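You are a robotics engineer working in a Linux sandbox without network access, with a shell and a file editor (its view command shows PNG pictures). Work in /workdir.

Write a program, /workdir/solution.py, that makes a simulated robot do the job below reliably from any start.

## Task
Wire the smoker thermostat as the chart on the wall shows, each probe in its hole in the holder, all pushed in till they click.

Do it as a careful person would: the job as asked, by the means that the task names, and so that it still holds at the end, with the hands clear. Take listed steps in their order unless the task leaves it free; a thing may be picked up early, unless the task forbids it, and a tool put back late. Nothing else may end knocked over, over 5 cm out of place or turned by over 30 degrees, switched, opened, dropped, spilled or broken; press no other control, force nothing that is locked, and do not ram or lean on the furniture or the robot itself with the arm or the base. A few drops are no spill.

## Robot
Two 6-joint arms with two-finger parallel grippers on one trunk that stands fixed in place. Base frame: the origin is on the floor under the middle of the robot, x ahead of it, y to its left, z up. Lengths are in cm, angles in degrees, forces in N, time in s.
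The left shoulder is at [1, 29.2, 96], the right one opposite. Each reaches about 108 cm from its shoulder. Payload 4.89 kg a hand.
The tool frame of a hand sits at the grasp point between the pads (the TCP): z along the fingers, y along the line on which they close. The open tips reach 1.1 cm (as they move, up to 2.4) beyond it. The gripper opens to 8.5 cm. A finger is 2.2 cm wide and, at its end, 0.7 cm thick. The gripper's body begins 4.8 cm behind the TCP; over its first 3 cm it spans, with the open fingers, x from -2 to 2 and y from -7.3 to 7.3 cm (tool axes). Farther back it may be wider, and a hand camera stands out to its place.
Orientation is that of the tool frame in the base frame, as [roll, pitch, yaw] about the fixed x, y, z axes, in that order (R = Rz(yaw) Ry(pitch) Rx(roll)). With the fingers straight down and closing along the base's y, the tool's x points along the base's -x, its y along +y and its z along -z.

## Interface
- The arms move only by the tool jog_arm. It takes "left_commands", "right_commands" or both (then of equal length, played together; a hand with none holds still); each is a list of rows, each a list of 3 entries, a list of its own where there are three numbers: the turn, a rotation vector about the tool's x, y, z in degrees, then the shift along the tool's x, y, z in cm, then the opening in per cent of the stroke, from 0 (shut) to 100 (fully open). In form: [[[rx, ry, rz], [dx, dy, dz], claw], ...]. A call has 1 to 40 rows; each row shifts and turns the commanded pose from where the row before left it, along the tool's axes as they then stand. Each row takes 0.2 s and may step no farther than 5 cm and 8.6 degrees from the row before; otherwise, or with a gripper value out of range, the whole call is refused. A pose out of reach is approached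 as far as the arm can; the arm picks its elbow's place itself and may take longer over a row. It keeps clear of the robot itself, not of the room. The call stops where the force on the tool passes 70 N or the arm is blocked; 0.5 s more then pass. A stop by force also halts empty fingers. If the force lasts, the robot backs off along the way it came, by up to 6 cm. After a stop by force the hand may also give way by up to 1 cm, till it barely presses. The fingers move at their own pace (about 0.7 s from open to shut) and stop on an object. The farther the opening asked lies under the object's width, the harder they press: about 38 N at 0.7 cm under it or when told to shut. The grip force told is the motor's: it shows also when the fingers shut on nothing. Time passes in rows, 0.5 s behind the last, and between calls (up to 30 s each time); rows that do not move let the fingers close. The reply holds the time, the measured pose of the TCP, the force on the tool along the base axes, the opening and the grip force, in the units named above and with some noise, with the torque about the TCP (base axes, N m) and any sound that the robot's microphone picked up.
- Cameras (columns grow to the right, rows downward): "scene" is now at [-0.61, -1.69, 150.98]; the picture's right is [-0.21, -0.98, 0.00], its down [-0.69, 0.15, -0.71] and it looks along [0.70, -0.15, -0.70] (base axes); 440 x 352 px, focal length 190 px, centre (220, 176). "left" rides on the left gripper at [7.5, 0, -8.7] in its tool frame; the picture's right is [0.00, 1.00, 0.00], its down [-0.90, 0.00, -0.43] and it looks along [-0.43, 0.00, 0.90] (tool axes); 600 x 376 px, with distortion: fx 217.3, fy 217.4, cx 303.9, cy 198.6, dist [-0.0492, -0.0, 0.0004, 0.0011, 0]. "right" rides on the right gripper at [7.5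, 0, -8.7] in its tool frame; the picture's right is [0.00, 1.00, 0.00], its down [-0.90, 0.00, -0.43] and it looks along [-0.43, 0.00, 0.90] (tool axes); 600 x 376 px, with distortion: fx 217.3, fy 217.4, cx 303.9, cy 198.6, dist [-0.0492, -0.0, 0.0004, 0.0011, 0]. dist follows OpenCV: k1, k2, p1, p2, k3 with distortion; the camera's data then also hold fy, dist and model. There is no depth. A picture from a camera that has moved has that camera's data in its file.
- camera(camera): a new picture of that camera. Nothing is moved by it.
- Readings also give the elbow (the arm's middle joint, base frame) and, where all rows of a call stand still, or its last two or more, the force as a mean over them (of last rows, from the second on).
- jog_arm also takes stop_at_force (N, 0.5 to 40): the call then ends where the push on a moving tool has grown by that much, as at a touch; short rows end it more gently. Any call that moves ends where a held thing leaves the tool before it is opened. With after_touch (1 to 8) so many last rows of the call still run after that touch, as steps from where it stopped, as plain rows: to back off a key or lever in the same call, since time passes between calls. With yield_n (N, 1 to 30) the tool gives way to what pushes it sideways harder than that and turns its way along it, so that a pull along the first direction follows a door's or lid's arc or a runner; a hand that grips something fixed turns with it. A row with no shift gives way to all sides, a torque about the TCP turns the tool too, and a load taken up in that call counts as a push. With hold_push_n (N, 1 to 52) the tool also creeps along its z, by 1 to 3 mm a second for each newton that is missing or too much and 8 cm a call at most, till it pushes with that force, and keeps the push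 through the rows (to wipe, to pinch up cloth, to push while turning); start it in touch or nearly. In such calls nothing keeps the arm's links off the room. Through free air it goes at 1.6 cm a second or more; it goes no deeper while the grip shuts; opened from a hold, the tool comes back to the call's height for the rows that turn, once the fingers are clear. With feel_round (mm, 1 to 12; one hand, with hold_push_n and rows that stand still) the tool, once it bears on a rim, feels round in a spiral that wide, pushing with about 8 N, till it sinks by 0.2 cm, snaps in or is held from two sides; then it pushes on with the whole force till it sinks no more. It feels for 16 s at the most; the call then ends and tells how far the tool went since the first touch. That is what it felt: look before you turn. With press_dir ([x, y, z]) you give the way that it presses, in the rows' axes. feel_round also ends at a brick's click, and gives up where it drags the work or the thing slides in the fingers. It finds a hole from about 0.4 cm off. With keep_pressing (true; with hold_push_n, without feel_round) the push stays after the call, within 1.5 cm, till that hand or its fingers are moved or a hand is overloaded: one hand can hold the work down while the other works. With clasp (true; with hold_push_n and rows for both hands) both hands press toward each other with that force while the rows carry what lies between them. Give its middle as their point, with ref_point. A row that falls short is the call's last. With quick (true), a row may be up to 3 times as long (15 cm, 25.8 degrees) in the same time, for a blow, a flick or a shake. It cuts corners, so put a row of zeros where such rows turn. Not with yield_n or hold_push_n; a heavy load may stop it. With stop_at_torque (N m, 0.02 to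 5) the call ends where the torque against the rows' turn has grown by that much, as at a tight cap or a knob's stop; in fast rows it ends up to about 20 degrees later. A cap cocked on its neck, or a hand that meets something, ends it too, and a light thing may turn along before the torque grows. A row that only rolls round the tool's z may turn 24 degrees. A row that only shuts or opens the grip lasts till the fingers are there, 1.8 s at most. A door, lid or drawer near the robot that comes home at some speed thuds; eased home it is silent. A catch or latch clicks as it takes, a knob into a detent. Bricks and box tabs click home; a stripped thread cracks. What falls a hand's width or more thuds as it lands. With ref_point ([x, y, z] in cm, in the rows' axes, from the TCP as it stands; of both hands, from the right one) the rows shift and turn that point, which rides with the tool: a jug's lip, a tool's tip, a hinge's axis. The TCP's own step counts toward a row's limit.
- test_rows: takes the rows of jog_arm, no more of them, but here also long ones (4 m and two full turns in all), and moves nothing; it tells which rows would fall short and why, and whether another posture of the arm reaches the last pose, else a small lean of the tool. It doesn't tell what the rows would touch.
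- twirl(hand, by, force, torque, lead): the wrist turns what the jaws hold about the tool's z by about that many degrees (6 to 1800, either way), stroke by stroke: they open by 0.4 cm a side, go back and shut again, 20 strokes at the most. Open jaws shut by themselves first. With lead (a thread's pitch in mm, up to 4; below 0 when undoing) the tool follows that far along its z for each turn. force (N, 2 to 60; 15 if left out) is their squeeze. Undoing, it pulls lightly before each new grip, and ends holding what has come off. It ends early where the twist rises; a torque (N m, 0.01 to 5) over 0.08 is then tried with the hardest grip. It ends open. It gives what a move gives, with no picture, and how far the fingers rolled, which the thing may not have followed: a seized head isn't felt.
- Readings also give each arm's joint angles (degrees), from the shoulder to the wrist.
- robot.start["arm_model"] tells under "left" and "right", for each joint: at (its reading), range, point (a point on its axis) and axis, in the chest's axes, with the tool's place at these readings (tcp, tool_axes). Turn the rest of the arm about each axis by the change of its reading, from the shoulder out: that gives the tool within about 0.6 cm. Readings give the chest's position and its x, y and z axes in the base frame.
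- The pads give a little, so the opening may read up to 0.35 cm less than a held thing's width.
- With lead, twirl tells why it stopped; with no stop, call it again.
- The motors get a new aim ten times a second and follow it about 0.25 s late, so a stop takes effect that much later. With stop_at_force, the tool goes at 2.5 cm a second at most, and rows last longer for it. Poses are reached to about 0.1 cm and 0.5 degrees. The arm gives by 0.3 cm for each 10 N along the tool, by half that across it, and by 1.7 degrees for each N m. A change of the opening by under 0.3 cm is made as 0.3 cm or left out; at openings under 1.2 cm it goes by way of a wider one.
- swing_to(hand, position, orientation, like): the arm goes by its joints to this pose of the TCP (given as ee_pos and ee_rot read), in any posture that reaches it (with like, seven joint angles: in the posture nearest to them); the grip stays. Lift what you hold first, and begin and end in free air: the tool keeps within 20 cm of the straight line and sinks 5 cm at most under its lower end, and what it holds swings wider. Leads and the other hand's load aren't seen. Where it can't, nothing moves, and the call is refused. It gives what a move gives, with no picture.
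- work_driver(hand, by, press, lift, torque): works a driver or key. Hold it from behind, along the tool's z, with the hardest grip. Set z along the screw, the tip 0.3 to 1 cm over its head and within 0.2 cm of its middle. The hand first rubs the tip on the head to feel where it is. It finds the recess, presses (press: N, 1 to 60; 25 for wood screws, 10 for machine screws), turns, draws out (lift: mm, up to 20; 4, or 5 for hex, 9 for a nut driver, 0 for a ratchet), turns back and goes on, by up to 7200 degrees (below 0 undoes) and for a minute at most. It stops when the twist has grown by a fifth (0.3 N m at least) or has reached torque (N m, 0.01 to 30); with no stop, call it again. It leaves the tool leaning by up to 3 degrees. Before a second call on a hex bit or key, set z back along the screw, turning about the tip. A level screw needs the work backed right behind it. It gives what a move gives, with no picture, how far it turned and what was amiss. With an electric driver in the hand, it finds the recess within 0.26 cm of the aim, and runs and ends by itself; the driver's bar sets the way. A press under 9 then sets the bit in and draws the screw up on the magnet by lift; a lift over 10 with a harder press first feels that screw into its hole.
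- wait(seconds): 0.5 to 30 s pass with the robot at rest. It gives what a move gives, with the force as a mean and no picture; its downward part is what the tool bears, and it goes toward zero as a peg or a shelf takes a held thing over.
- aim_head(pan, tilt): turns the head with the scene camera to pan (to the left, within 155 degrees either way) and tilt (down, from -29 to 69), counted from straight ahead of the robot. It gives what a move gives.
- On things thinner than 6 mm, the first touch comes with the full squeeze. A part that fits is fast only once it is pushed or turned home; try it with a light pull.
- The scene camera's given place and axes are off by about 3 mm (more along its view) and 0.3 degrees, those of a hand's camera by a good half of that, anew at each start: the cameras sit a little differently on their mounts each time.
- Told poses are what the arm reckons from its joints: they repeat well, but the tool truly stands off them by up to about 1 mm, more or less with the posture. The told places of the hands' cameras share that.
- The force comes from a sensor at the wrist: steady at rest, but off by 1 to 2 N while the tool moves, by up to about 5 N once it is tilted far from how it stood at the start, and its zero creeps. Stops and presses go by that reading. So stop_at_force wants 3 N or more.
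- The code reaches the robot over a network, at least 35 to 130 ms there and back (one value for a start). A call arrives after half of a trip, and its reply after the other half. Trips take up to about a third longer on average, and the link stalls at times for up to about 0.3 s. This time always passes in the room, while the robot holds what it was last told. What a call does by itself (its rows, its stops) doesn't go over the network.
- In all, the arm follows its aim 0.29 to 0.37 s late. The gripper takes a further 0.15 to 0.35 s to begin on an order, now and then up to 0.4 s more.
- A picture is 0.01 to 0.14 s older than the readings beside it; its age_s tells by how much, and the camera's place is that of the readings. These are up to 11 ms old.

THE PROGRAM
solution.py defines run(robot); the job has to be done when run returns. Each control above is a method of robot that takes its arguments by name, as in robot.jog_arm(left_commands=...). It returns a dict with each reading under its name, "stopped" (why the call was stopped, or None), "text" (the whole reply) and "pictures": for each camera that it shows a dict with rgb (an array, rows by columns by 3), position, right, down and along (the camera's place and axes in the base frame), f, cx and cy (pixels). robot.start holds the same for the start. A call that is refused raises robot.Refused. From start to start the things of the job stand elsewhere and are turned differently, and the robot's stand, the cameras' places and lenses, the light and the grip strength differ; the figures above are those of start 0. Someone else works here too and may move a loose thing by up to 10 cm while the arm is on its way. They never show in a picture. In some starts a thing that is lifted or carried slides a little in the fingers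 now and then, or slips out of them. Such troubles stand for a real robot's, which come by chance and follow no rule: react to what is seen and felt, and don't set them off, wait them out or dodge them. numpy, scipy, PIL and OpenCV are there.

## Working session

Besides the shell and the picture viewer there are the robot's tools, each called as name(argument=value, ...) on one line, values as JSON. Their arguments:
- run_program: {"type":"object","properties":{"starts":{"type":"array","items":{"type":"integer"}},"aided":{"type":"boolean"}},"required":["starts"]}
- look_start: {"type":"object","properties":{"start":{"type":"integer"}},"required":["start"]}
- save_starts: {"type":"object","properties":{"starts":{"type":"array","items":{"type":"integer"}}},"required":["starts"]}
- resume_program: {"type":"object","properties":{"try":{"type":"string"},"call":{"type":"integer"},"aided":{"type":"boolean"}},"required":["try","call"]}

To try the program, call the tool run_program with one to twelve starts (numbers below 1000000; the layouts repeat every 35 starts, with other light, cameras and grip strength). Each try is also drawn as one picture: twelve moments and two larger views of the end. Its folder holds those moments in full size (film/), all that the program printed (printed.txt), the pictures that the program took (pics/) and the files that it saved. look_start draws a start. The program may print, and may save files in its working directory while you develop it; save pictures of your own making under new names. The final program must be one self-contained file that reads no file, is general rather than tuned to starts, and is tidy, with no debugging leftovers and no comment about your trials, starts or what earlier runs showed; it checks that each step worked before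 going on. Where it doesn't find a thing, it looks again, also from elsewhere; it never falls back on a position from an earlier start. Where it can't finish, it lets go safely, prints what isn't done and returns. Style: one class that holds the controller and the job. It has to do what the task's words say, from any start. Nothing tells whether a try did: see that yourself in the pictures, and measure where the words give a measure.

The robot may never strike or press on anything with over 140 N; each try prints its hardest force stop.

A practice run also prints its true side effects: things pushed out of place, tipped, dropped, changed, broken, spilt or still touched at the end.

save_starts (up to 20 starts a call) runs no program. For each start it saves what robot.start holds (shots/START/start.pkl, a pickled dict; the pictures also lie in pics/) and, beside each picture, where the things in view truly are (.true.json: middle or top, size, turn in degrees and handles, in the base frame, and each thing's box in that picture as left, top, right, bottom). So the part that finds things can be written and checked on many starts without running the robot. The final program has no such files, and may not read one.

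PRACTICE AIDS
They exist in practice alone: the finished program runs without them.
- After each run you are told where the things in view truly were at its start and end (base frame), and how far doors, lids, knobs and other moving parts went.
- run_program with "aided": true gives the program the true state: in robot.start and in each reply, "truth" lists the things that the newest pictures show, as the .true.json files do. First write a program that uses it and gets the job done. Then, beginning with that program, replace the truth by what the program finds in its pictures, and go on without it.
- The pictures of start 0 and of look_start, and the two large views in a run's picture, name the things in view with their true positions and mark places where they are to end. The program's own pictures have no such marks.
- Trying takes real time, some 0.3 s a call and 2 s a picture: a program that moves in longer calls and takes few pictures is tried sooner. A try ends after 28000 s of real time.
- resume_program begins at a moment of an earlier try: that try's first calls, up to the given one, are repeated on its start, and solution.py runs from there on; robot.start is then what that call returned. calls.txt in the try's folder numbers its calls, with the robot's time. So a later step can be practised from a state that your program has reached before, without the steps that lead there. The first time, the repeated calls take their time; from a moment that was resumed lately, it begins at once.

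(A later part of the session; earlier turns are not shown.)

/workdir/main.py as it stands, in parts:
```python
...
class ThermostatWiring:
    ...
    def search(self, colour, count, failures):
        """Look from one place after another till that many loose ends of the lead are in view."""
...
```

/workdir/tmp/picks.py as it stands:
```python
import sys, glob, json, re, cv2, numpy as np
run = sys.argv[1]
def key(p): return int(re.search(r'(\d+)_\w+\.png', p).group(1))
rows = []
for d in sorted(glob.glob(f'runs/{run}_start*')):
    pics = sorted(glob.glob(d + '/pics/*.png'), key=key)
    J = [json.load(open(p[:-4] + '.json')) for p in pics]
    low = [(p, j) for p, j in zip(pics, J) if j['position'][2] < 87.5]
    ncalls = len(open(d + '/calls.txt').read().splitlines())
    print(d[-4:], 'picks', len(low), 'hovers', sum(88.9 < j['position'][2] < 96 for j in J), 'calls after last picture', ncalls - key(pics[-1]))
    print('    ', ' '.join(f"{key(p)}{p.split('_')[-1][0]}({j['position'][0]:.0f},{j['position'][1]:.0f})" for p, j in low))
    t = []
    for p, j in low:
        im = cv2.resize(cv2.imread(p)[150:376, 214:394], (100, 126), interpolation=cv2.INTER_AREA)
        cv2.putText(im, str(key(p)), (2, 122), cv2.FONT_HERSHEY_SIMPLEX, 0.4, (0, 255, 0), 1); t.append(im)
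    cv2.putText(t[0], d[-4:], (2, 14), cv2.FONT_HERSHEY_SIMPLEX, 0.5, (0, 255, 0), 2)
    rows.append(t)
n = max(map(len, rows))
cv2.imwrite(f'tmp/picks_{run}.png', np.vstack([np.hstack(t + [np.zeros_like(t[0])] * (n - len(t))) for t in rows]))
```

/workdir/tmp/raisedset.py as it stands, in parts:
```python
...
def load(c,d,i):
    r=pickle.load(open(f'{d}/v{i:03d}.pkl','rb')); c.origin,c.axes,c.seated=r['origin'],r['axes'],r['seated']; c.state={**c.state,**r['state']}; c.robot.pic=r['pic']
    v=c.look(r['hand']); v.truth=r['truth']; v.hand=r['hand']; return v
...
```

View /workdir/tmp/e2118.png

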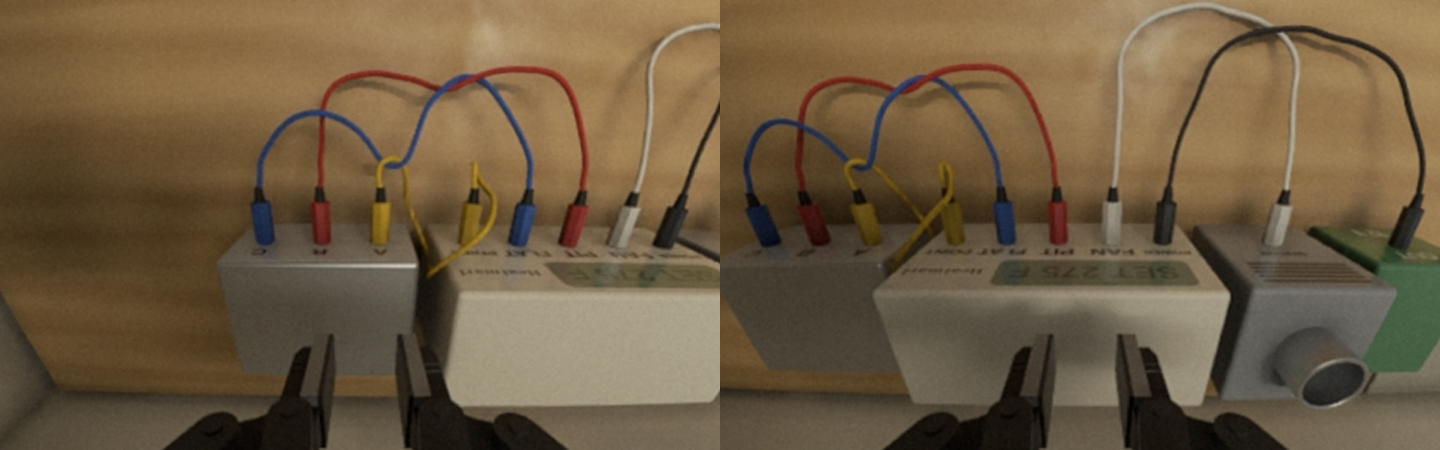

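View /workdir/tmp/rows_041.png

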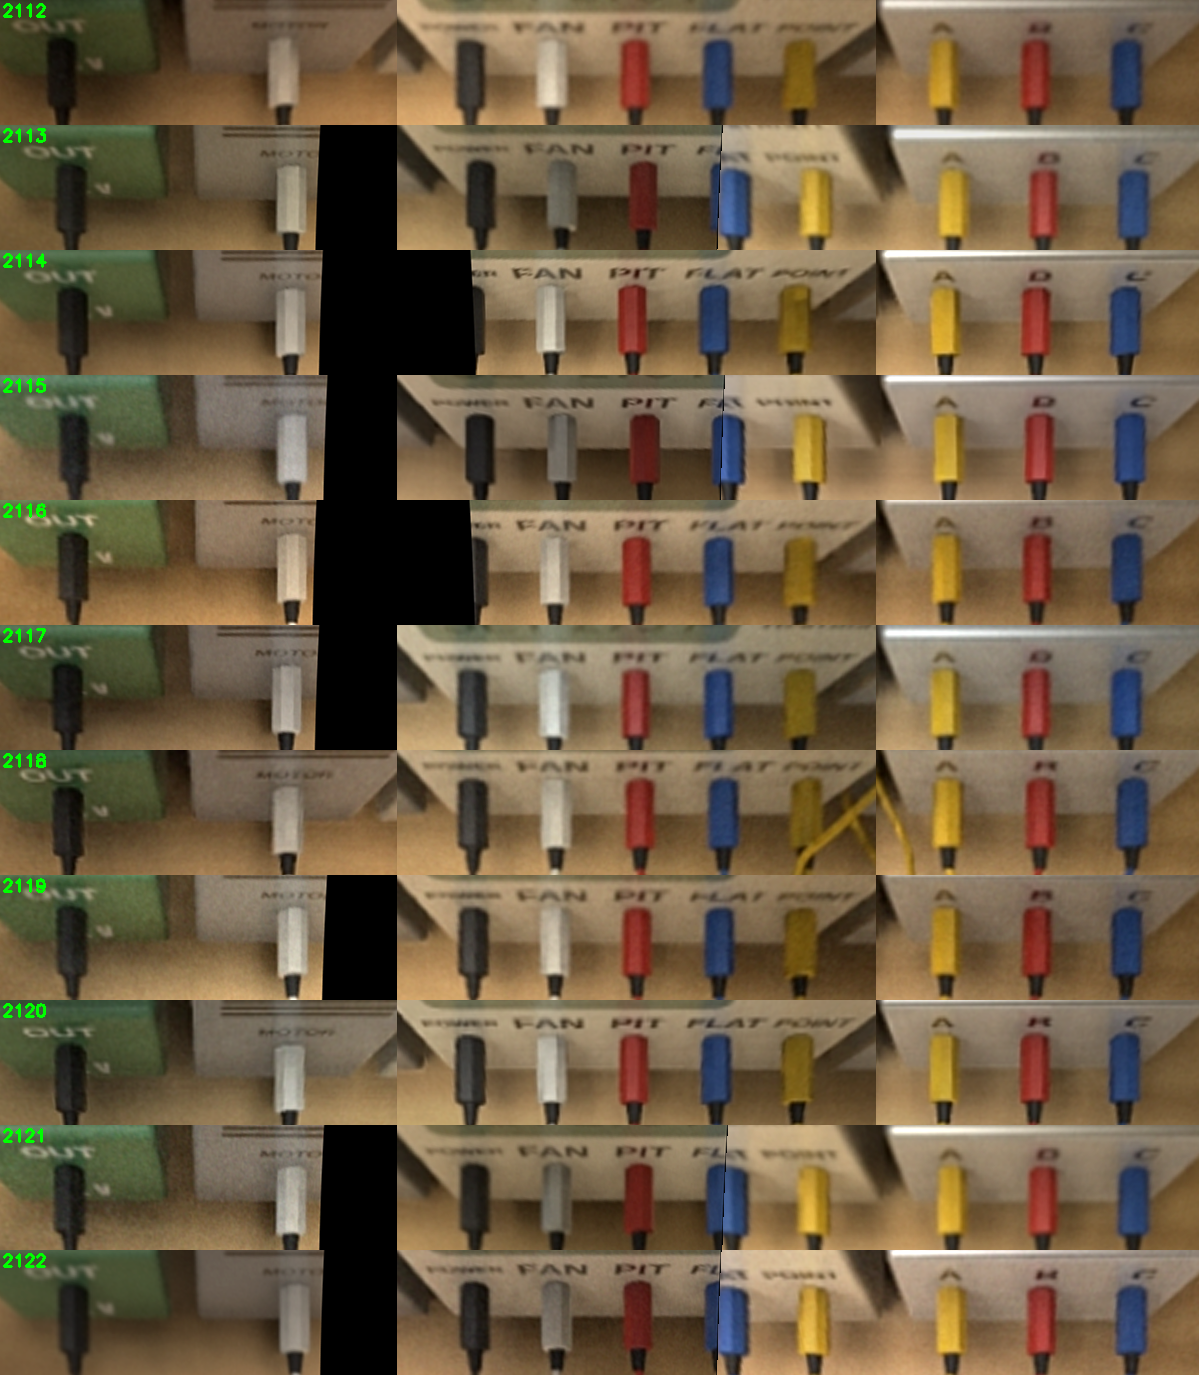

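View /workdir/tmp/picks_041.png

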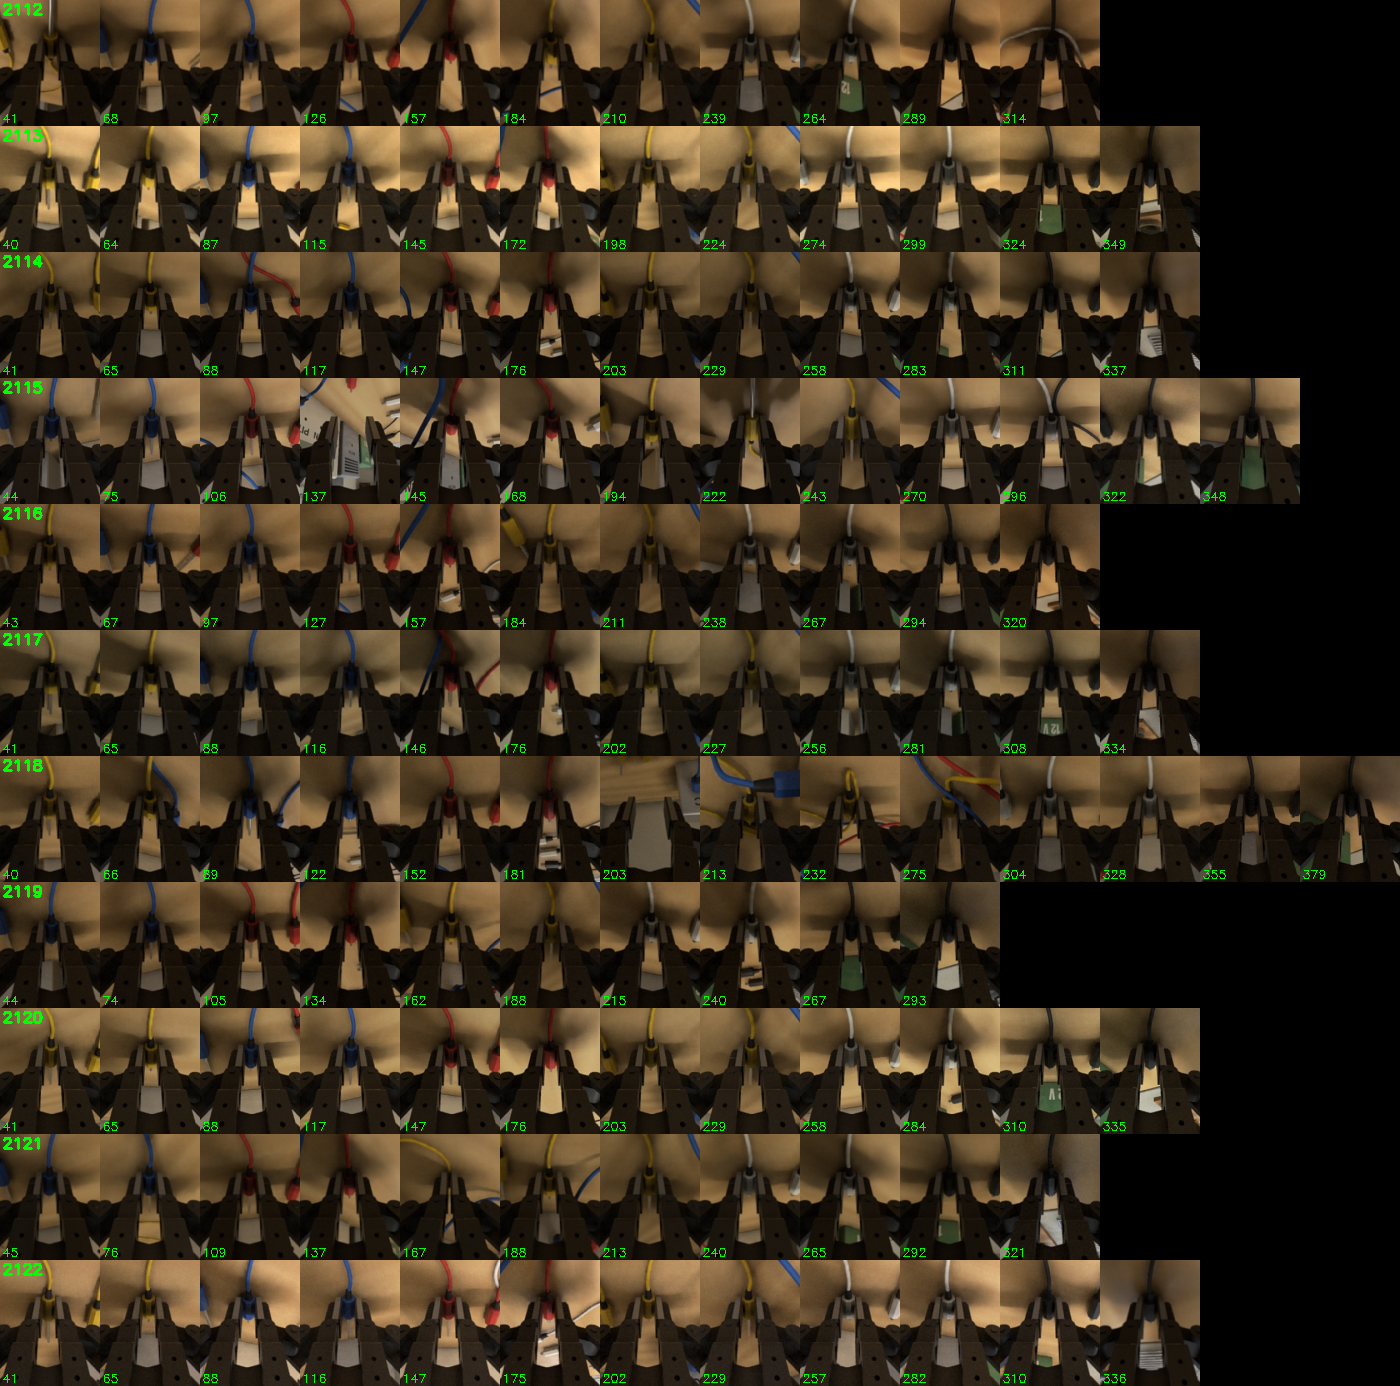

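run_program(starts=[2123,2124,2125,2126,2127,2128,2129,2130,2131,2132,2133,2134], aided=false)

```text
start 2123: the program ran to its end; ended at 929 s after 410 calls; force stops 0; side effects: none; picture: runs/042_start2123/film.png
truly, at the start (base frame, cm): black lead middle [63.9, 17.2, 74.3]; black plug middle [73.6, 15.3, 74.7], turned -116.0 degrees; black plug middle [71.3, 10.7, 74.7], turned -116.0 degrees; white lead middle [60.6, -6.0, 74.4]; white plug middle [68.2, 1.2, 74.7], turned -54.0 degrees; white plug middle [70.0, -4.6, 74.7], turned -64.0 degrees; red lead middle [61.3, -6.6, 74.4]; red plug middle [71.4, -9.8, 74.7], turned -122.0 degrees; red probe middle [68.5, -14.1, 74.7], turned -117.0 degrees; blue lead middle [58.4, -28.3, 74.3]; blue plug middle [67.9, -24.2, 74.7], turned -80.0 degrees; blue probe middle [69.1, -29.2, 74.7], turned -81.0 degrees; yellow lead middle [63.5, -33.9, 74.3]; yellow plug middle [73.8, -34.7, 74.7], turned -108.0 degrees; yellow probe middle [72.5, -39.7, 74.7], turned -109.0 degrees; chimney cap middle [74.7, 28.5, 76.6], turned -90.0 degrees
truly, at the end (base frame, cm): black lead middle [67.9, 2.7, 76.9]; black plug middle [76.5, 12.0, 79.0], turned -90.0 degrees; black plug middle [76.5, -6.4, 79.0], turned -90.0 degrees; white lead middle [67.6, -3.6, 76.7]; white plug middle [76.5, 1.8, 79.0], turned -90.0 degrees; white plug middle [76.5, -10.2, 79.1], turned -94.0 degrees; red lead middle [68.7, -22.3, 77.1]; red plug middle [76.7, -14.0, 79.0], turned -90.0 degrees; red probe middle [78.5, -32.2, 79.0], turned -90.0 degrees; blue lead middle [68.6, -27.2, 76.7]; blue plug middle [76.7, -17.8, 79.0], turned -90.0 degrees; blue probe middle [78.5, -36.4, 79.0], turned -90.0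 degrees; yellow lead middle [67.7, -25.2, 76.9]; yellow plug middle [76.7, -21.6, 79.0], turned -90.0 degrees; yellow probe middle [78.5, -28.0, 79.0], turned -90.0 degrees; drip pan middle [43.2, 35.2, 76.1], turned 0.0 degrees
blue lead: pushed into FLAT
blue lead: pushed into HOLDER C
red lead: pushed into HOLDER B
red lead: pushed into PIT
yellow lead: pushed into POINT
yellow lead: pushed into HOLDER A
white lead: pushed into BLOWER
white lead: pushed into FAN
black lead: pushed into POWER
black lead: pushed into BATTERY
all five leads are wired

start 2124: the program ran to its end; ended at 700 s after 302 calls; force stops 0; side effects: none; picture: runs/042_start2124/film.png
truly, at the start (base frame, cm): black lead middle [67.8, 17.6, 74.3]; black plug middle [77.5, 19.4, 74.7], turned -95.0 degrees; black plug middle [77.1, 14.2, 74.7], turned -95.0 degrees; white lead middle [63.4, 6.0, 74.3]; white plug middle [73.2, 4.6, 74.7], turned -113.0 degrees; white plug middle [71.2, -0.1, 74.7], turned -113.0 degrees; red lead middle [64.5, -9.7, 74.3]; red plug middle [74.8, -9.2, 74.7], turned -101.0 degrees; red probe middle [74.1, -14.3, 74.7], turned -101.0 degrees; blue lead middle [66.2, -19.6, 74.3]; blue plug middle [76.2, -22.1, 74.7], turned -118.0 degrees; blue probe middle [74.1, -26.8, 74.7], turned -118.0 degrees; yellow lead middle [65.0, -37.7, 74.3]; yellow plug middle [74.2, -33.1, 74.7], turned -78.0 degrees; yellow probe middle [75.6, -38.1, 74.7], turned -78.0 degrees; drip pan middle [48.2, 35.2, 76.1], turned 0.0 degrees
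truly, at the end (base frame, cm): black lead middle [73.0, 2.7, 76.8]; black plug middle [81.5, 12.0, 79.0], turned -90.0 degrees; black plug middle [81.5, -6.4, 79.0], turned -90.0 degrees; white lead middle [72.4, -4.2, 76.5]; white plug middle [81.5, 1.8, 79.0], turned -90.0 degrees; white plug middle [81.5, -10.2, 79.0], turned -90.0 degrees; red lead middle [73.6, -23.5, 76.8]; red plug middle [81.7, -14.0, 79.0], turned -90.0 degrees; red probe middle [83.5, -32.2, 79.0], turned -90.0 degrees; blue lead middle [73.7, -27.1, 76.5]; blue plug middle [81.7, -17.8, 79.0], turned -90.0 degrees; blue probe middle [83.5, -36.4, 79.0], turned -90.0 degrees; yellow lead middle [72.6, -25.2, 76.9]; yellow plug middle [81.7, -21.6, 79.0], turned -90.0 degrees; yellow probe middle [83.5, -28.0, 79.0], turned -90.0 degrees; drip pan middle [48.2, 35.2, 76.1], turned 0.0 degrees
blue lead: pushed into FLAT
blue lead: pushed into HOLDER C
red lead: pushed into HOLDER B
red lead: pushed into PIT
yellow lead: pushed into POINT
yellow lead: pushed into HOLDER A
white lead: pushed into FAN
white lead: pushed into BLOWER
black lead: pushed into POWER
black lead: pushed into BATTERY
all five leads are wired

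start 2125: the program ran to its end; ended at 744 s after 321 calls; force stops 0; side effects: none; picture: runs/042_start2125/film.png
truly, at the start (base frame, cm): black lead middle [66.7, 10.2, 74.4]; black plug middle [75.0, 15.4, 74.7], turned -73.0 degrees; black plug middle [76.5, 10.5, 74.7], turned -75.0 degrees; white lead middle [70.6, 5.2, 74.3]; white plug middle [80.4, 4.0, 74.7], turned -112.0 degrees; white plug middle [78.4, -0.8, 74.7], turned -112.0 degrees; red lead middle [71.8, -7.0, 74.3]; red plug middle [82.1, -7.7, 74.7], turned -108.0 degrees; red probe middle [80.8, -12.7, 74.7], turned -108.0 degrees; blue lead middle [63.4, -19.6, 74.2]; blue plug middle [73.7, -19.2, 74.7], turned -102.0 degrees; blue probe middle [72.9, -24.4, 74.7], turned -102.0 degrees; yellow lead middle [65.4, -33.8, 74.3]; yellow plug middle [75.7, -33.5, 74.7], turned -102.0 degrees; yellow probe middle [75.0, -38.6, 74.7], turned -102.0 degrees; drip pan middle [53.2, 35.2, 76.1], turned 0.0 degrees
truly, at the end (base frame, cm): black lead middle [77.9, 2.8, 76.8]; black plug middle [86.5, 12.0, 79.0], turned -90.0 degrees; white lead middle [77.4, -4.2, 76.5]; white plug middle [86.5, 1.8, 79.0], turned -90.0 degrees; red lead middle [78.7, -24.0, 76.9]; red probe middle [88.5, -32.2, 79.0], turned -90.0 degrees; blue lead middle [78.6, -27.2, 76.6]; blue probe middle [88.5, -36.4, 79.0], turned -90.0 degrees; yellow lead middle [77.6, -25.1, 77.0]; yellow probe middle [88.5, -28.0, 79.0], turned -90.0 degrees; drip pan middle [53.2, 35.2, 76.1], turned 0.0 degrees; cooking grate middle [70.3, 38.2, 75.9], turned -90.0 degrees; heat baffle middle [57.3, 55.2, 77.2], turned 0.0 degrees; peppered brisket piece middle [50.1, 55.5, 76.0], turned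 0.0 degrees
blue lead: pushed into FLAT
blue lead: pushed into HOLDER C
red lead: pushed into HOLDER B
red lead: pushed into PIT
yellow lead: pushed into POINT
yellow lead: pushed into HOLDER A
white lead: pushed into FAN
white lead: pushed into BLOWER
black lead: pushed into POWER
black lead: pushed into BATTERY
all five leads are wired

start 2126: the program ran to its end; ended at 716 s after 322 calls; force stops 0; side effects: none; picture: runs/042_start2126/film.png
truly, at the start (base frame, cm): black lead middle [65.7, 11.4, 74.3]; black plug middle [75.6, 11.6, 74.7], turned -104.0 degrees; black plug middle [74.3, 6.6, 74.7], turned -104.0 degrees; white lead middle [71.0, 0.9, 74.4]; white plug middle [81.3, 3.0, 74.7], turned -94.0 degrees; white plug middle [79.6, -1.8, 74.7], turned -88.0 degrees; red lead middle [71.4, -7.8, 74.4]; red probe middle [79.5, -14.6, 74.7], turned -118.0 degrees; blue lead middle [72.4, -23.4, 74.3]; blue plug middle [82.7, -23.1, 74.7], turned -102.0 degrees; blue probe middle [82.0, -28.2, 74.7], turned -102.0 degrees; yellow lead middle [66.0, -38.7, 74.3]; yellow plug middle [75.3, -34.3, 74.7], turned -78.0 degrees; yellow probe middle [76.6, -39.3, 74.7], turned -78.0 degrees; drip pan middle [53.2, 35.2, 76.1], turned 0.0 degrees
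truly, at the end (base frame, cm): black lead middle [77.9, 2.9, 77.0]; black plug middle [86.5, 12.0, 79.0], turned -90.0 degrees; white lead middle [78.4, -6.8, 76.9]; white plug middle [86.5, 1.8, 78.9], turned -90.0 degrees; red lead middle [79.1, -22.0, 76.6]; red probe middle [88.5, -32.2, 79.0], turned -90.0 degrees; blue lead middle [78.9, -27.3, 76.2]; blue probe middle [88.5, -36.4, 79.0], turned -90.0 degrees; yellow lead middle [77.7, -25.2, 76.8]; yellow probe middle [88.5, -28.0, 79.0], turned -90.0 degrees; drip pan middle [53.2, 35.2, 76.1], turned 0.0 degrees; cooking grate middle [70.3, 38.2, 75.9], turned -90.0 degrees; heat baffle middle [57.3, 55.2, 77.2], turned 0.0 degrees; peppered brisket piece middle [50.1, 55.5, 76.0], turned 0.0 degrees
blue lead: pushed into FLAT
blue lead: pushed into HOLDER C
red lead: pushed into HOLDER B
red lead: pushed into PIT
yellow lead: pushed into POINT
yellow lead: pushed into HOLDER A
white lead: pushed into BLOWER
white lead: pushed into FAN
black lead: pushed into BATTERY
black lead: pushed into POWER
all five leads are wired

start 2127: the program ran to its end; ended at 696 s after 308 calls; force stops 0; side effects: none; picture: runs/042_start2127/film.png
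truly, at the start (base frame, cm): black lead middle [60.0, 9.1, 74.0]; black plug middle [68.9, 13.2, 74.7], turned -80.0 degrees; black plug middle [69.8, 8.1, 74.7], turned -80.0 degrees; white lead middle [72.3, 5.8, 74.3]; white plug middle [81.6, 2.4, 74.7], turned -126.0 degrees; white plug middle [78.6, -1.8, 74.7], turned -126.0 degrees; red lead middle [69.1, -9.7, 74.3]; red probe middle [79.3, -12.9, 74.7], turned -93.0 degrees; blue lead middle [68.2, -30.5, 74.3]; blue plug middle [75.8, -23.5, 74.7], turned -61.0 degrees; blue probe middle [78.6, -27.9, 74.7], turned -61.0 degrees; yellow lead middle [71.2, -42.9, 74.3]; yellow plug middle [80.2, -37.9, 74.7], turned -75.0 degrees; yellow probe middle [81.9, -42.8, 74.7], turned -74.0 degrees; drip pan middle [53.2, 35.2, 76.1], turned 0.0 degrees; cooking grate middle [70.3, 38.2, 75.9], turned -90.0 degrees
truly, at the end (base frame, cm): black lead middle [78.0, 2.9, 76.7]; black plug middle [86.4, 12.0, 78.9], turned -90.0 degrees; white lead middle [77.5, -4.2, 76.3]; white plug middle [86.5, 1.8, 79.0], turned -90.0 degrees; red lead middle [78.5, -23.5, 76.8]; red probe middle [88.5, -32.2, 79.0], turned -90.0 degrees; blue lead middle [78.6, -27.2, 76.6]; blue probe middle [88.5, -36.4, 79.0], turned -90.0 degrees; yellow lead middle [77.6, -25.2, 76.9]; yellow probe middle [88.5, -28.0, 79.0], turned -90.0 degrees; drip pan middle [53.2, 35.2, 76.1], turned 0.0 degrees; cooking grate middle [70.3, 38.2, 75.9], turned -90.0 degrees; heat baffle middle [57.3, 55.2, 77.2], turned 0.0 degrees; peppered brisket piece middle [50.1, 55.5, 76.0], turned 0.0 degrees
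blue lead: pushed into FLAT
blue lead: pushed into HOLDER C
red lead: pushed into HOLDER B
red lead: pushed into PIT
yellow lead: pushed into POINT
yellow lead: pushed into HOLDER A
white lead: pushed into FAN
white lead: pushed into BLOWER
black lead: pushed into BATTERY
black lead: pushed into POWER
all five leads are wired

start 2128: the program ran to its end; ended at 691 s after 307 calls; force stops 0; side effects: none; picture: runs/042_start2128/film.png
truly, at the start (base frame, cm): black lead middle [72.7, 3.9, 74.2]; black plug middle [80.8, 8.7, 74.7], turned -76.0 degrees; black plug middle [82.9, 4.1, 74.7], turned -77.0 degrees; white lead middle [75.1, 0.3, 74.5]; white plug middle [85.7, -4.0, 74.7], turned -117.0 degrees; white plug middle [79.9, -6.1, 74.7], turned -120.0 degrees; red lead middle [70.4, -25.8, 74.3]; red plug middle [77.2, -18.1, 74.7], turned -56.0 degrees; red probe middle [80.5, -22.2, 74.7], turned -56.0 degrees; blue lead middle [70.4, -29.8, 74.5]; blue plug middle [80.4, -31.5, 74.7], turned -111.0 degrees; blue probe middle [79.1, -36.5, 74.7], turned -114.0 degrees; yellow lead middle [72.9, -51.3, 74.3]; yellow plug middle [82.6, -47.7, 74.7], turned -83.0 degrees; yellow probe middle [83.5, -52.8, 74.7], turned -83.0 degrees; drip pan middle [53.2, 25.2, 76.1], turned 0.0 degrees
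truly, at the end (base frame, cm): black lead middle [78.0, -7.2, 76.7]; black plug middle [86.5, 2.0, 79.0], turned -90.0 degrees; black plug middle [86.5, -16.4, 79.0], turned -90.0 degrees; white lead middle [77.5, -14.2, 76.4]; white plug middle [86.5, -8.2, 79.0], turned -90.0 degrees; white plug middle [86.5, -20.2, 79.0], turned -90.0 degrees; red lead middle [78.6, -33.6, 76.8]; red plug middle [86.7, -24.0, 79.0], turned -90.0 degrees; red probe middle [88.5, -42.2, 79.0], turned -90.0 degrees; blue lead middle [78.6, -37.1, 76.6]; blue plug middle [86.7, -27.8, 79.0], turned -90.0 degrees; blue probe middle [88.5, -46.4, 79.0], turned -90.0 degrees; yellow lead middle [77.6, -35.2, 77.0]; yellow plug middle [86.7, -31.6, 79.0], turned -90.0 degrees; yellow probe middle [88.5, -38.0, 79.0], turned -90.0 degrees; drip pan middle [53.2, 25.2, 76.1], turned 0.0 degrees
blue lead: pushed into FLAT
blue lead: pushed into HOLDER C
red lead: pushed into HOLDER B
red lead: pushed into PIT
yellow lead: pushed into POINT
yellow lead: pushed into HOLDER A
white lead: pushed into FAN
white lead: pushed into BLOWER
black lead: pushed into POWER
black lead: pushed into BATTERY
all five leads are wired

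start 2129: the program ran to its end; ended at 668 s after 294 calls; force stops 0; side effects: none; picture: runs/042_start2129/film.png
truly, at the start (base frame, cm): black lead middle [64.3, 10.6, 74.2]; black plug middle [72.2, 16.5, 74.7], turned -69.0 degrees; black plug middle [74.1, 11.7, 74.7], turned -69.0 degrees; white lead middle [71.2, 1.7, 74.3]; white plug middle [81.0, 3.1, 74.7], turned -97.0 degrees; white plug middle [80.3, -2.0, 74.7], turned -97.0 degrees; red lead middle [68.0, -11.6, 74.3]; red plug middle [78.3, -11.7, 74.7], turned -104.0 degrees; red probe middle [77.4, -16.7, 74.7], turned -104.0 degrees; blue lead middle [68.3, -22.6, 74.3]; blue plug middle [78.7, -22.5, 74.7], turned -103.0 degrees; blue probe middle [77.8, -27.6, 74.7], turned -103.0 degrees; yellow lead middle [74.0, -37.2, 74.3]; yellow plug middle [83.9, -40.2, 74.7], turned -121.0 degrees; yellow probe middle [81.5, -44.8, 74.7], turned -121.0 degrees; drip pan middle [53.2, 35.2, 76.1], turned 0.0 degrees
truly, at the end (base frame, cm): black lead middle [77.9, 2.7, 76.8]; black plug middle [86.5, 12.0, 79.0], turned -90.0 degrees; white lead middle [77.4, -4.2, 76.5]; white plug middle [86.5, 1.8, 79.0], turned -90.0 degrees; red lead middle [78.5, -23.5, 76.9]; red probe middle [88.5, -32.2, 79.0], turned -90.0 degrees; blue lead middle [78.6, -27.2, 76.7]; blue probe middle [88.5, -36.4, 79.0], turned -90.0 degrees; yellow lead middle [77.6, -25.1, 77.0]; yellow probe middle [88.5, -28.0, 79.0], turned -90.0 degrees; drip pan middle [53.2, 35.2, 76.1], turned 0.0 degrees; cooking grate middle [70.3, 38.2, 75.9], turned -90.0 degrees; heat baffle middle [57.3, 55.2, 77.2], turned 0.0 degrees; peppered brisket piece middle [50.1, 55.5, 76.0], turned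 0.0 degrees
blue lead: pushed into FLAT
blue lead: pushed into HOLDER C
red lead: pushed into HOLDER B
red lead: pushed into PIT
yellow lead: pushed into POINT
yellow lead: pushed into HOLDER A
white lead: pushed into FAN
white lead: pushed into BLOWER
black lead: pushed into POWER
black lead: pushed into BATTERY
all five leads are wired

start 2130: the program ran to its end; ended at 705 s after 311 calls; force stops 0; side effects: none; picture: runs/042_start2130/film.png
truly, at the start (base frame, cm): black lead middle [67.3, 6.1, 74.4]; black plug middle [74.8, 13.0, 74.7], turned -63.0 degrees; black plug middle [76.6, 8.2, 74.7], turned -64.0 degrees; white lead middle [73.4, 1.7, 74.3]; white plug middle [83.2, 2.8, 74.7], turned -99.0 degrees; white plug middle [82.3, -2.3, 74.7], turned -99.0 degrees; red lead middle [69.6, -9.1, 74.3]; red plug middle [79.7, -6.6, 74.7], turned -90.0 degrees; red probe middle [80.0, -11.8, 74.7], turned -90.0 degrees; blue lead middle [69.5, -22.3, 74.3]; blue plug middle [79.9, -22.0, 74.7], turned -102.0 degrees; blue probe middle [79.1, -27.2, 74.7], turned -102.0 degrees; yellow lead middle [65.6, -36.3, 74.3]; yellow plug middle [75.0, -31.9, 74.7], turned -78.0 degrees; yellow probe middle [76.3, -36.9, 74.7], turned -78.0 degrees
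truly, at the end (base frame, cm): black lead middle [78.0, 2.7, 76.8]; black plug middle [86.5, 12.0, 79.0], turned -90.0 degrees; white lead middle [77.4, -4.2, 76.5]; white plug middle [86.5, 1.8, 79.0], turned -90.0 degrees; red lead middle [78.5, -23.6, 76.9]; red probe middle [88.5, -32.2, 79.0], turned -90.0 degrees; blue lead middle [78.6, -27.2, 76.6]; blue probe middle [88.5, -36.4, 79.0], turned -90.0 degrees; yellow lead middle [77.6, -25.1, 77.0]; yellow probe middle [88.5, -28.0, 79.0], turned -90.0 degrees; drip pan middle [53.2, 35.2, 76.1], turned 0.0 degrees; cooking grate middle [70.3, 38.2, 75.9], turned -90.0 degrees; heat baffle middle [57.3, 55.2, 77.2], turned 0.0 degrees; peppered brisket piece middle [50.1, 55.5, 76.0], turned 0.0 degrees
blue lead: pushed into FLAT
blue lead: pushed into HOLDER C
red lead: pushed into HOLDER B
red lead: pushed into PIT
yellow lead: pushed into POINT
yellow lead: pushed into HOLDER A
white lead: pushed into FAN
white lead: pushed into BLOWER
black lead: pushed into POWER
black lead: pushed into BATTERY
all five leads are wired

start 2131: the program ran to its end; ended at 768 s after 329 calls; force stops 0; side effects: none; picture: runs/042_start2131/film.png
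truly, at the start (base frame, cm): black lead middle [69.5, 16.7, 74.3]; black plug middle [79.3, 18.0, 74.7], turned -98.0 degrees; black plug middle [78.6, 12.9, 74.7], turned -98.0 degrees; white lead middle [66.3, -2.7, 74.3]; white plug middle [73.5, 4.0, 74.7], turned -63.0 degrees; white plug middle [75.9, -0.6, 74.7], turned -63.0 degrees; red lead middle [62.2, -12.5, 74.3]; red plug middle [71.2, -7.5, 74.7], turned -75.0 degrees; red probe middle [72.9, -12.4, 74.7], turned -75.0 degrees; blue lead middle [63.0, -27.4, 74.3]; blue plug middle [73.0, -24.9, 74.7], turned -89.0 degrees; blue probe middle [73.4, -30.0, 74.7], turned -89.0 degrees; yellow lead middle [63.1, -38.7, 74.3]; yellow plug middle [72.4, -34.2, 74.7], turned -78.0 degrees; yellow probe middle [73.8, -39.2, 74.7], turned -78.0 degrees; drip pan middle [48.2, 35.2, 76.1], turned 0.0 degrees
truly, at the end (base frame, cm): black lead middle [73.0, 2.3, 76.7]; black plug middle [81.5, 12.0, 79.0], turned -90.0 degrees; black plug middle [81.5, -6.4, 79.0], turned -90.0 degrees; white lead middle [72.5, -4.2, 76.4]; white plug middle [81.5, 1.8, 79.0], turned -90.0 degrees; white plug middle [81.5, -10.2, 79.0], turned -90.0 degrees; red lead middle [73.6, -23.6, 76.8]; red plug middle [81.7, -14.0, 79.0], turned -90.0 degrees; red probe middle [83.5, -32.2, 79.0], turned -90.0 degrees; blue lead middle [73.6, -27.5, 76.8]; blue plug middle [81.7, -17.8, 79.0], turned -90.0 degrees; blue probe middle [83.5, -36.4, 79.0], turned -90.0 degrees; yellow lead middle [72.6, -25.2, 77.0]; yellow plug middle [81.7, -21.6, 79.0], turned -90.0 degrees; yellow probe middle [83.5, -28.0, 79.0], turned -90.0 degrees; drip pan middle [48.2, 35.2, 76.1], turned 0.0 degrees
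blue lead: pushed into HOLDER C
blue lead: pushed into FLAT
red lead: pushed into HOLDER B
red lead: pushed into PIT
yellow lead: pushed into POINT
yellow lead: pushed into HOLDER A
white lead: pushed into FAN
white lead: pushed into BLOWER
black lead: pushed into POWER
black lead: pushed into BATTERY
all five leads are wired

start 2132: the program ran to its end; ended at 792 s after 343 calls; force stops 0; side effects: none; picture: runs/042_start2132/film.png
truly, at the start (base frame, cm): black lead middle [67.0, 13.0, 74.3]; black plug middle [76.8, 13.2, 74.7], turned -104.0 degrees; black plug middle [75.6, 8.2, 74.7], turned -104.0 degrees; white lead middle [68.1, 2.4, 74.3]; white plug middle [77.6, -0.1, 74.7], turned -120.0 degrees; white plug middle [75.0, -4.6, 74.7], turned -120.0 degrees; red lead middle [68.9, -14.4, 74.4]; red plug middle [78.0, -9.5, 74.7], turned -75.0 degrees; red probe middle [79.6, -14.5, 74.7], turned -75.0 degrees; blue lead middle [67.3, -20.1, 74.3]; blue plug middle [77.6, -19.4, 74.7], turned -100.0 degrees; blue probe middle [77.0, -24.6, 74.7], turned -100.0 degrees; yellow lead middle [65.7, -35.1, 74.3]; yellow plug middle [76.0, -34.9, 74.7], turned -103.0 degrees; yellow probe middle [75.2, -40.0, 74.7], turned -103.0 degrees; drip pan middle [53.2, 35.2, 76.1], turned 0.0 degrees
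truly, at the end (base frame, cm): black lead middle [77.9, 2.8, 76.9]; black plug middle [86.5, 12.0, 79.0], turned -90.0 degrees; white lead middle [77.4, -4.2, 76.7]; white plug middle [86.5, 1.8, 79.0], turned -90.0 degrees; red lead middle [80.1, -23.7, 76.8]; red probe middle [88.5, -32.2, 79.0], turned -90.0 degrees; blue lead middle [81.3, -28.3, 76.9]; blue probe middle [88.5, -36.4, 79.0], turned -90.0 degrees; yellow lead middle [77.7, -25.1, 76.8]; yellow probe middle [88.5, -28.0, 79.0], turned -90.0 degrees; drip pan middle [53.2, 35.2, 76.1], turned 0.0 degrees; cooking grate middle [70.3, 38.2, 75.9], turned -90.0 degrees; heat baffle middle [57.3, 55.2, 77.2], turned 0.0 degrees; peppered brisket piece middle [50.1, 55.5, 76.0], turned 0.0 degrees
blue lead: pushed into FLAT
blue lead: pushed into HOLDER C
red lead: pushed into HOLDER B
red lead: pushed into PIT
yellow lead: pushed into POINT
yellow lead: pushed into HOLDER A
white lead: pushed into FAN
white lead: pushed into BLOWER
black lead: pushed into POWER
black lead: pushed into BATTERY
all five leads are wired

start 2133: the program ran to its end; ended at 681 s after 299 calls; force stops 0; side effects: none; picture: runs/042_start2133/film.png
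truly, at the start (base frame, cm): black lead middle [72.6, 17.7, 74.3]; black plug middle [82.1, 15.0, 74.7], turned -121.0 degrees; black plug middle [79.5, 10.6, 74.7], turned -121.0 degrees; white lead middle [73.6, 0.7, 74.3]; white plug middle [82.1, 5.7, 74.7], turned -75.0 degrees; white plug middle [83.4, 0.7, 74.7], turned -75.0 degrees; red lead middle [67.5, -7.8, 74.3]; red plug middle [77.8, -6.6, 74.7], turned -97.0 degrees; red probe middle [77.4, -11.8, 74.7], turned -97.0 degrees; blue lead middle [69.1, -25.8, 74.3]; blue plug middle [78.7, -22.0, 74.7], turned -82.0 degrees; blue probe middle [79.8, -27.1, 74.7], turned -82.0 degrees; yellow lead middle [69.4, -44.7, 74.3]; yellow plug middle [76.9, -37.5, 74.7], turned -60.0 degrees; yellow probe middle [79.7, -41.8, 74.7], turned -60.0 degrees; drip pan middle [53.2, 35.2, 76.1], turned 0.0 degrees
truly, at the end (base frame, cm): black lead middle [77.9, 2.7, 76.8]; black plug middle [86.5, 12.0, 79.0], turned -90.0 degrees; white lead middle [77.4, -4.2, 76.6]; white plug middle [86.5, 1.8, 79.0], turned -90.0 degrees; red lead middle [78.5, -23.6, 77.0]; red probe middle [88.5, -32.2, 79.0], turned -90.0 degrees; blue lead middle [78.6, -27.2, 76.8]; blue probe middle [88.5, -36.4, 79.0], turned -90.0 degrees; yellow lead middle [77.6, -25.1, 77.2]; yellow probe middle [88.5, -28.0, 79.0], turned -90.0 degrees; drip pan middle [53.2, 35.2, 76.1], turned 0.0 degrees; cooking grate middle [70.3, 38.2, 75.9], turned -90.0 degrees; heat baffle middle [57.3, 55.2, 77.2], turned 0.0 degrees; peppered brisket piece middle [50.1, 55.5, 76.0], turned 0.0 degrees
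blue lead: pushed into FLAT
blue lead: pushed into HOLDER C
red lead: pushed into HOLDER B
red lead: pushed into PIT
yellow lead: pushed into POINT
yellow lead: pushed into HOLDER A
white lead: pushed into FAN
white lead: pushed into BLOWER
black lead: pushed into POWER
black lead: pushed into BATTERY
all five leads are wired

start 2134: the program ran to its end; ended at 692 s after 306 calls; force stops 0; side effects: none; picture: runs/042_start2134/film.png
truly, at the start (base frame, cm): black lead middle [60.7, 13.0, 74.1]; black plug middle [71.2, 14.1, 74.7], turned -90.0 degrees; black plug middle [69.0, 9.7, 74.7], turned -97.0 degrees; white lead middle [64.7, 1.1, 74.2]; white plug middle [74.5, 2.8, 74.7], turned -86.0 degrees; white plug middle [73.8, -2.2, 74.7], turned -99.0 degrees; red lead middle [67.2, -18.1, 74.5]; red plug middle [75.5, -12.1, 74.7], turned -67.0 degrees; red probe middle [78.0, -16.7, 74.7], turned -71.0 degrees; blue lead middle [67.3, -20.1, 74.3]; blue plug middle [77.2, -23.3, 74.7], turned -121.0 degrees; blue probe middle [74.7, -27.8, 74.7], turned -121.0 degrees; yellow lead middle [73.6, -34.4, 74.3]; yellow plug middle [84.0, -34.8, 74.7], turned -106.0 degrees; yellow probe middle [82.8, -39.9, 74.7], turned -106.0 degrees; drip pan middle [53.2, 35.2, 76.1], turned 0.0 degrees
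truly, at the end (base frame, cm): black lead middle [78.0, 2.7, 76.8]; black plug middle [86.5, 12.0, 79.0], turned -90.0 degrees; white lead middle [77.4, -4.1, 76.5]; white plug middle [86.5, 1.8, 79.0], turned -90.0 degrees; red lead middle [78.9, -22.2, 77.5]; red probe middle [88.5, -32.2, 79.0], turned 90.0 degrees; blue lead middle [78.6, -27.2, 76.8]; blue probe middle [88.5, -36.4, 79.0], turned -90.0 degrees; yellow lead middle [77.4, -25.1, 77.6]; yellow probe middle [88.5, -28.0, 79.0], turned -90.0 degrees; drip pan middle [53.2, 35.2, 76.1], turned 0.0 degrees; cooking grate middle [70.3, 38.2, 75.9], turned -90.0 degrees; heat baffle middle [57.3, 55.2, 77.2], turned 0.0 degrees; peppered brisket piece middle [50.1, 55.5, 76.0], turned 0.0 degrees
blue lead: pushed into FLAT
blue lead: pushed into HOLDER C
red lead: pushed into HOLDER B
red lead: pushed into PIT
yellow lead: pushed into POINT
yellow lead: pushed into HOLDER A
white lead: pushed into FAN
white lead: pushed into BLOWER
black lead: pushed into POWER
black lead: pushed into BATTERY
all five leads are wired
```

```bash
cd /workdir; python3 tmp/fin2.py 042; python3 tmp/picks.py 042; python3 - <<'EOF'
import glob, re, cv2, json, numpy as np
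pics = sorted(glob.glob('/workdir/runs/042_start2123/pics/*.png'), key=lambda p: int(re.search(r'(\d+)_\w+\.png', p).group(1)))
print([(p.split('/')[-1][:-4], round(json.load(open(p[:-4]+'.json'))['position'][2])) for p in pics[38:]])
EOF
```

```text
runs/042_start2123 X0 78.2 Y0 -14 pictures 82 at grip height 22
runs/042_start2124 X0 83.2 Y0 -14 pictures 59 at grip height 16
runs/042_start2125 X0 88.2 Y0 -14 pictures 63 at grip height 17
runs/042_start2126 X0 88.2 Y0 -14 pictures 63 at grip height 17
runs/042_start2127 X0 88.2 Y0 -14 pictures 59 at grip height 16
runs/042_start2128 X0 88.2 Y0 -24 pictures 59 at grip height 16
runs/042_start2129 X0 88.2 Y0 -14 pictures 56 at grip height 16
runs/042_start2130 X0 88.2 Y0 -14 pictures 59 at grip height 16
runs/042_start2131 X0 83.2 Y0 -14 pictures 63 at grip height 18
runs/042_start2132 X0 88.2 Y0 -14 pictures 63 at grip height 17
runs/042_start2133 X0 88.2 Y0 -14 pictures 59 at grip height 16
runs/042_start2134 X0 88.2 Y0 -14 pictures 59 at grip height 16
2123 picks 18 hovers 17 calls after last picture -51
     40r(61,-36) 64r(63,-37) 87r(57,-26) 115r(60,-22) 143r(58,-8) 170r(65,-18) 196r(62,-39) 222r(67,-35) 249r(64,-11) 269r(61,-12) 278r(66,-21) 306r(72,-20) 326r(68,-19) 345r(58,-11) 365r(67,-18) 387r(58,-11) 417l(62,15) 442l(65,7)
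2124 picks 12 hovers 12 calls after last picture -46
     40r(64,-40) 64r(65,-39) 88r(66,-17) 115r(63,-21) 145r(62,-12) 173r(70,-22) 199r(66,-39) 225r(72,-34) 254r(61,4) 278r(67,-4) 304l(67,15) 329l(70,8)
2125 picks 13 hovers 13 calls after last picture -49
     40r(63,-36) 65r(69,-40) 88r(63,-17) 116r(68,-14) 145r(69,-9) 172r(79,-21) 193r(69,-18) 218r(72,-39) 243r(77,-34) 272r(69,3) 297r(73,-3) 324r(67,8) 350l(73,4)
2126 picks 13 hovers 13 calls after last picture -48
     40r(65,-39) 64r(69,-40) 88r(72,-21) 116r(71,-24) 144r(69,-9) 174r(72,-20) 195r(74,-21) 221r(71,-39) 246r(77,-34) 275r(72,-13) 300r(80,-18) 326l(65,14) 352r(68,13)
2127 picks 12 hovers 12 calls after last picture -46
     40r(71,-46) 64r(70,-41) 87r(67,-29) 116r(69,-21) 146r(67,-12) 175r(75,-22) 202r(72,-39) 227r(78,-34) 256r(70,4) 282r(74,-1) 309l(61,7) 335r(67,2)
2128 picks 12 hovers 12 calls after last picture -46
     40r(72,-54) 65r(72,-49) 89r(70,-28) 116r(68,-30) 146r(70,-29) 175r(74,-32) 201r(71,-49) 228r(77,-44) 258r(71,-1) 284r(76,-8) 310r(73,2) 335r(77,-4)
2129 picks 12 hovers 10 calls after last picture -45
     43r(68,-20) 74r(68,-20) 105r(65,-14) 137r(74,-24) 158r(70,-37) 166r(71,-37) 188r(70,-27) 214r(75,-34) 242r(70,-1) 266r(73,-3) 294r(64,8) 320l(72,5)
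2130 picks 12 hovers 12 calls after last picture -48
     40r(66,-39) 65r(69,-40) 88r(70,-20) 117r(69,-21) 147r(68,-12) 176r(75,-22) 203r(72,-39) 229r(78,-35) 258r(73,-0) 286r(75,-2) 313r(68,3) 339l(72,2)
2131 picks 14 hovers 12 calls after last picture -49
     40r(62,-41) 64r(64,-40) 87r(60,-30) 118r(66,-33) 145r(60,-15) 174r(69,-22) 200r(66,-39) 227r(72,-34) 260r(66,-5) 285r(67,-4) 311l(68,14) 330l(70,6) 337l(70,6) 359l(66,7)
2132 picks 13 hovers 13 calls after last picture -50
     40r(65,-35) 65r(69,-40) 88r(68,-18) 124r(73,-17) 151r(67,-19) 178r(74,-25) 205r(75,-24) 231r(72,-39) 256r(78,-34) 284r(67,1) 309r(71,-7) 336r(66,11) 361l(73,2)
2133 picks 12 hovers 12 calls after last picture -45
     40r(87,-39) 64r(70,-44) 87r(68,-24) 115r(69,-22) 144r(65,-10) 172r(75,-23) 197r(72,-39) 223r(76,-34) 250r(74,-2) 274r(75,-2) 300l(70,16) 325l(74,6)
2134 picks 12 hovers 12 calls after last picture -47
     40r(71,-36) 64r(74,-37) 87r(68,-18) 115r(68,-18) 146r(66,-11) 175r(73,-23) 202r(72,-39) 227r(78,-34) 256r(63,-1) 281r(70,-6) 308r(58,11) 334l(71,3)
[('216_right', 90), ('222_right', 83), ('238_right', 103), ('240_right', 102), ('244_right', 90), ('249_right', 83), ('262_right', 103), ('264_right', 102), ('269_right', 85), ('278_right', 85), ('287_right', 103), ('289_right', 102), ('293_right', 92), ('296_right', 103), ('298_right', 102), ('301_right', 92), ('306_right', 85), ('315_right', 103), ('317_right', 102), ('320_right', 92), ('326_right', 85), ('334_right', 103), ('336_right', 102), ('339_right', 92), ('345_right', 85), ('353_right', 103), ('355_right', 102), ('360_right', 92), ('365_right', 85), ('373_right', 103), ('375_right', 102), ('380_right', 91), ('387_right', 84), ('406_left', 103), ('408_left', 102), ('412_left', 90), ('417_left', 83), ('430_left', 103), ('432_left',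 102), ('436_left', 90), ('442_left', 83), ('455_right', 102), ('457_right', 102), ('461_left', 102)]
```

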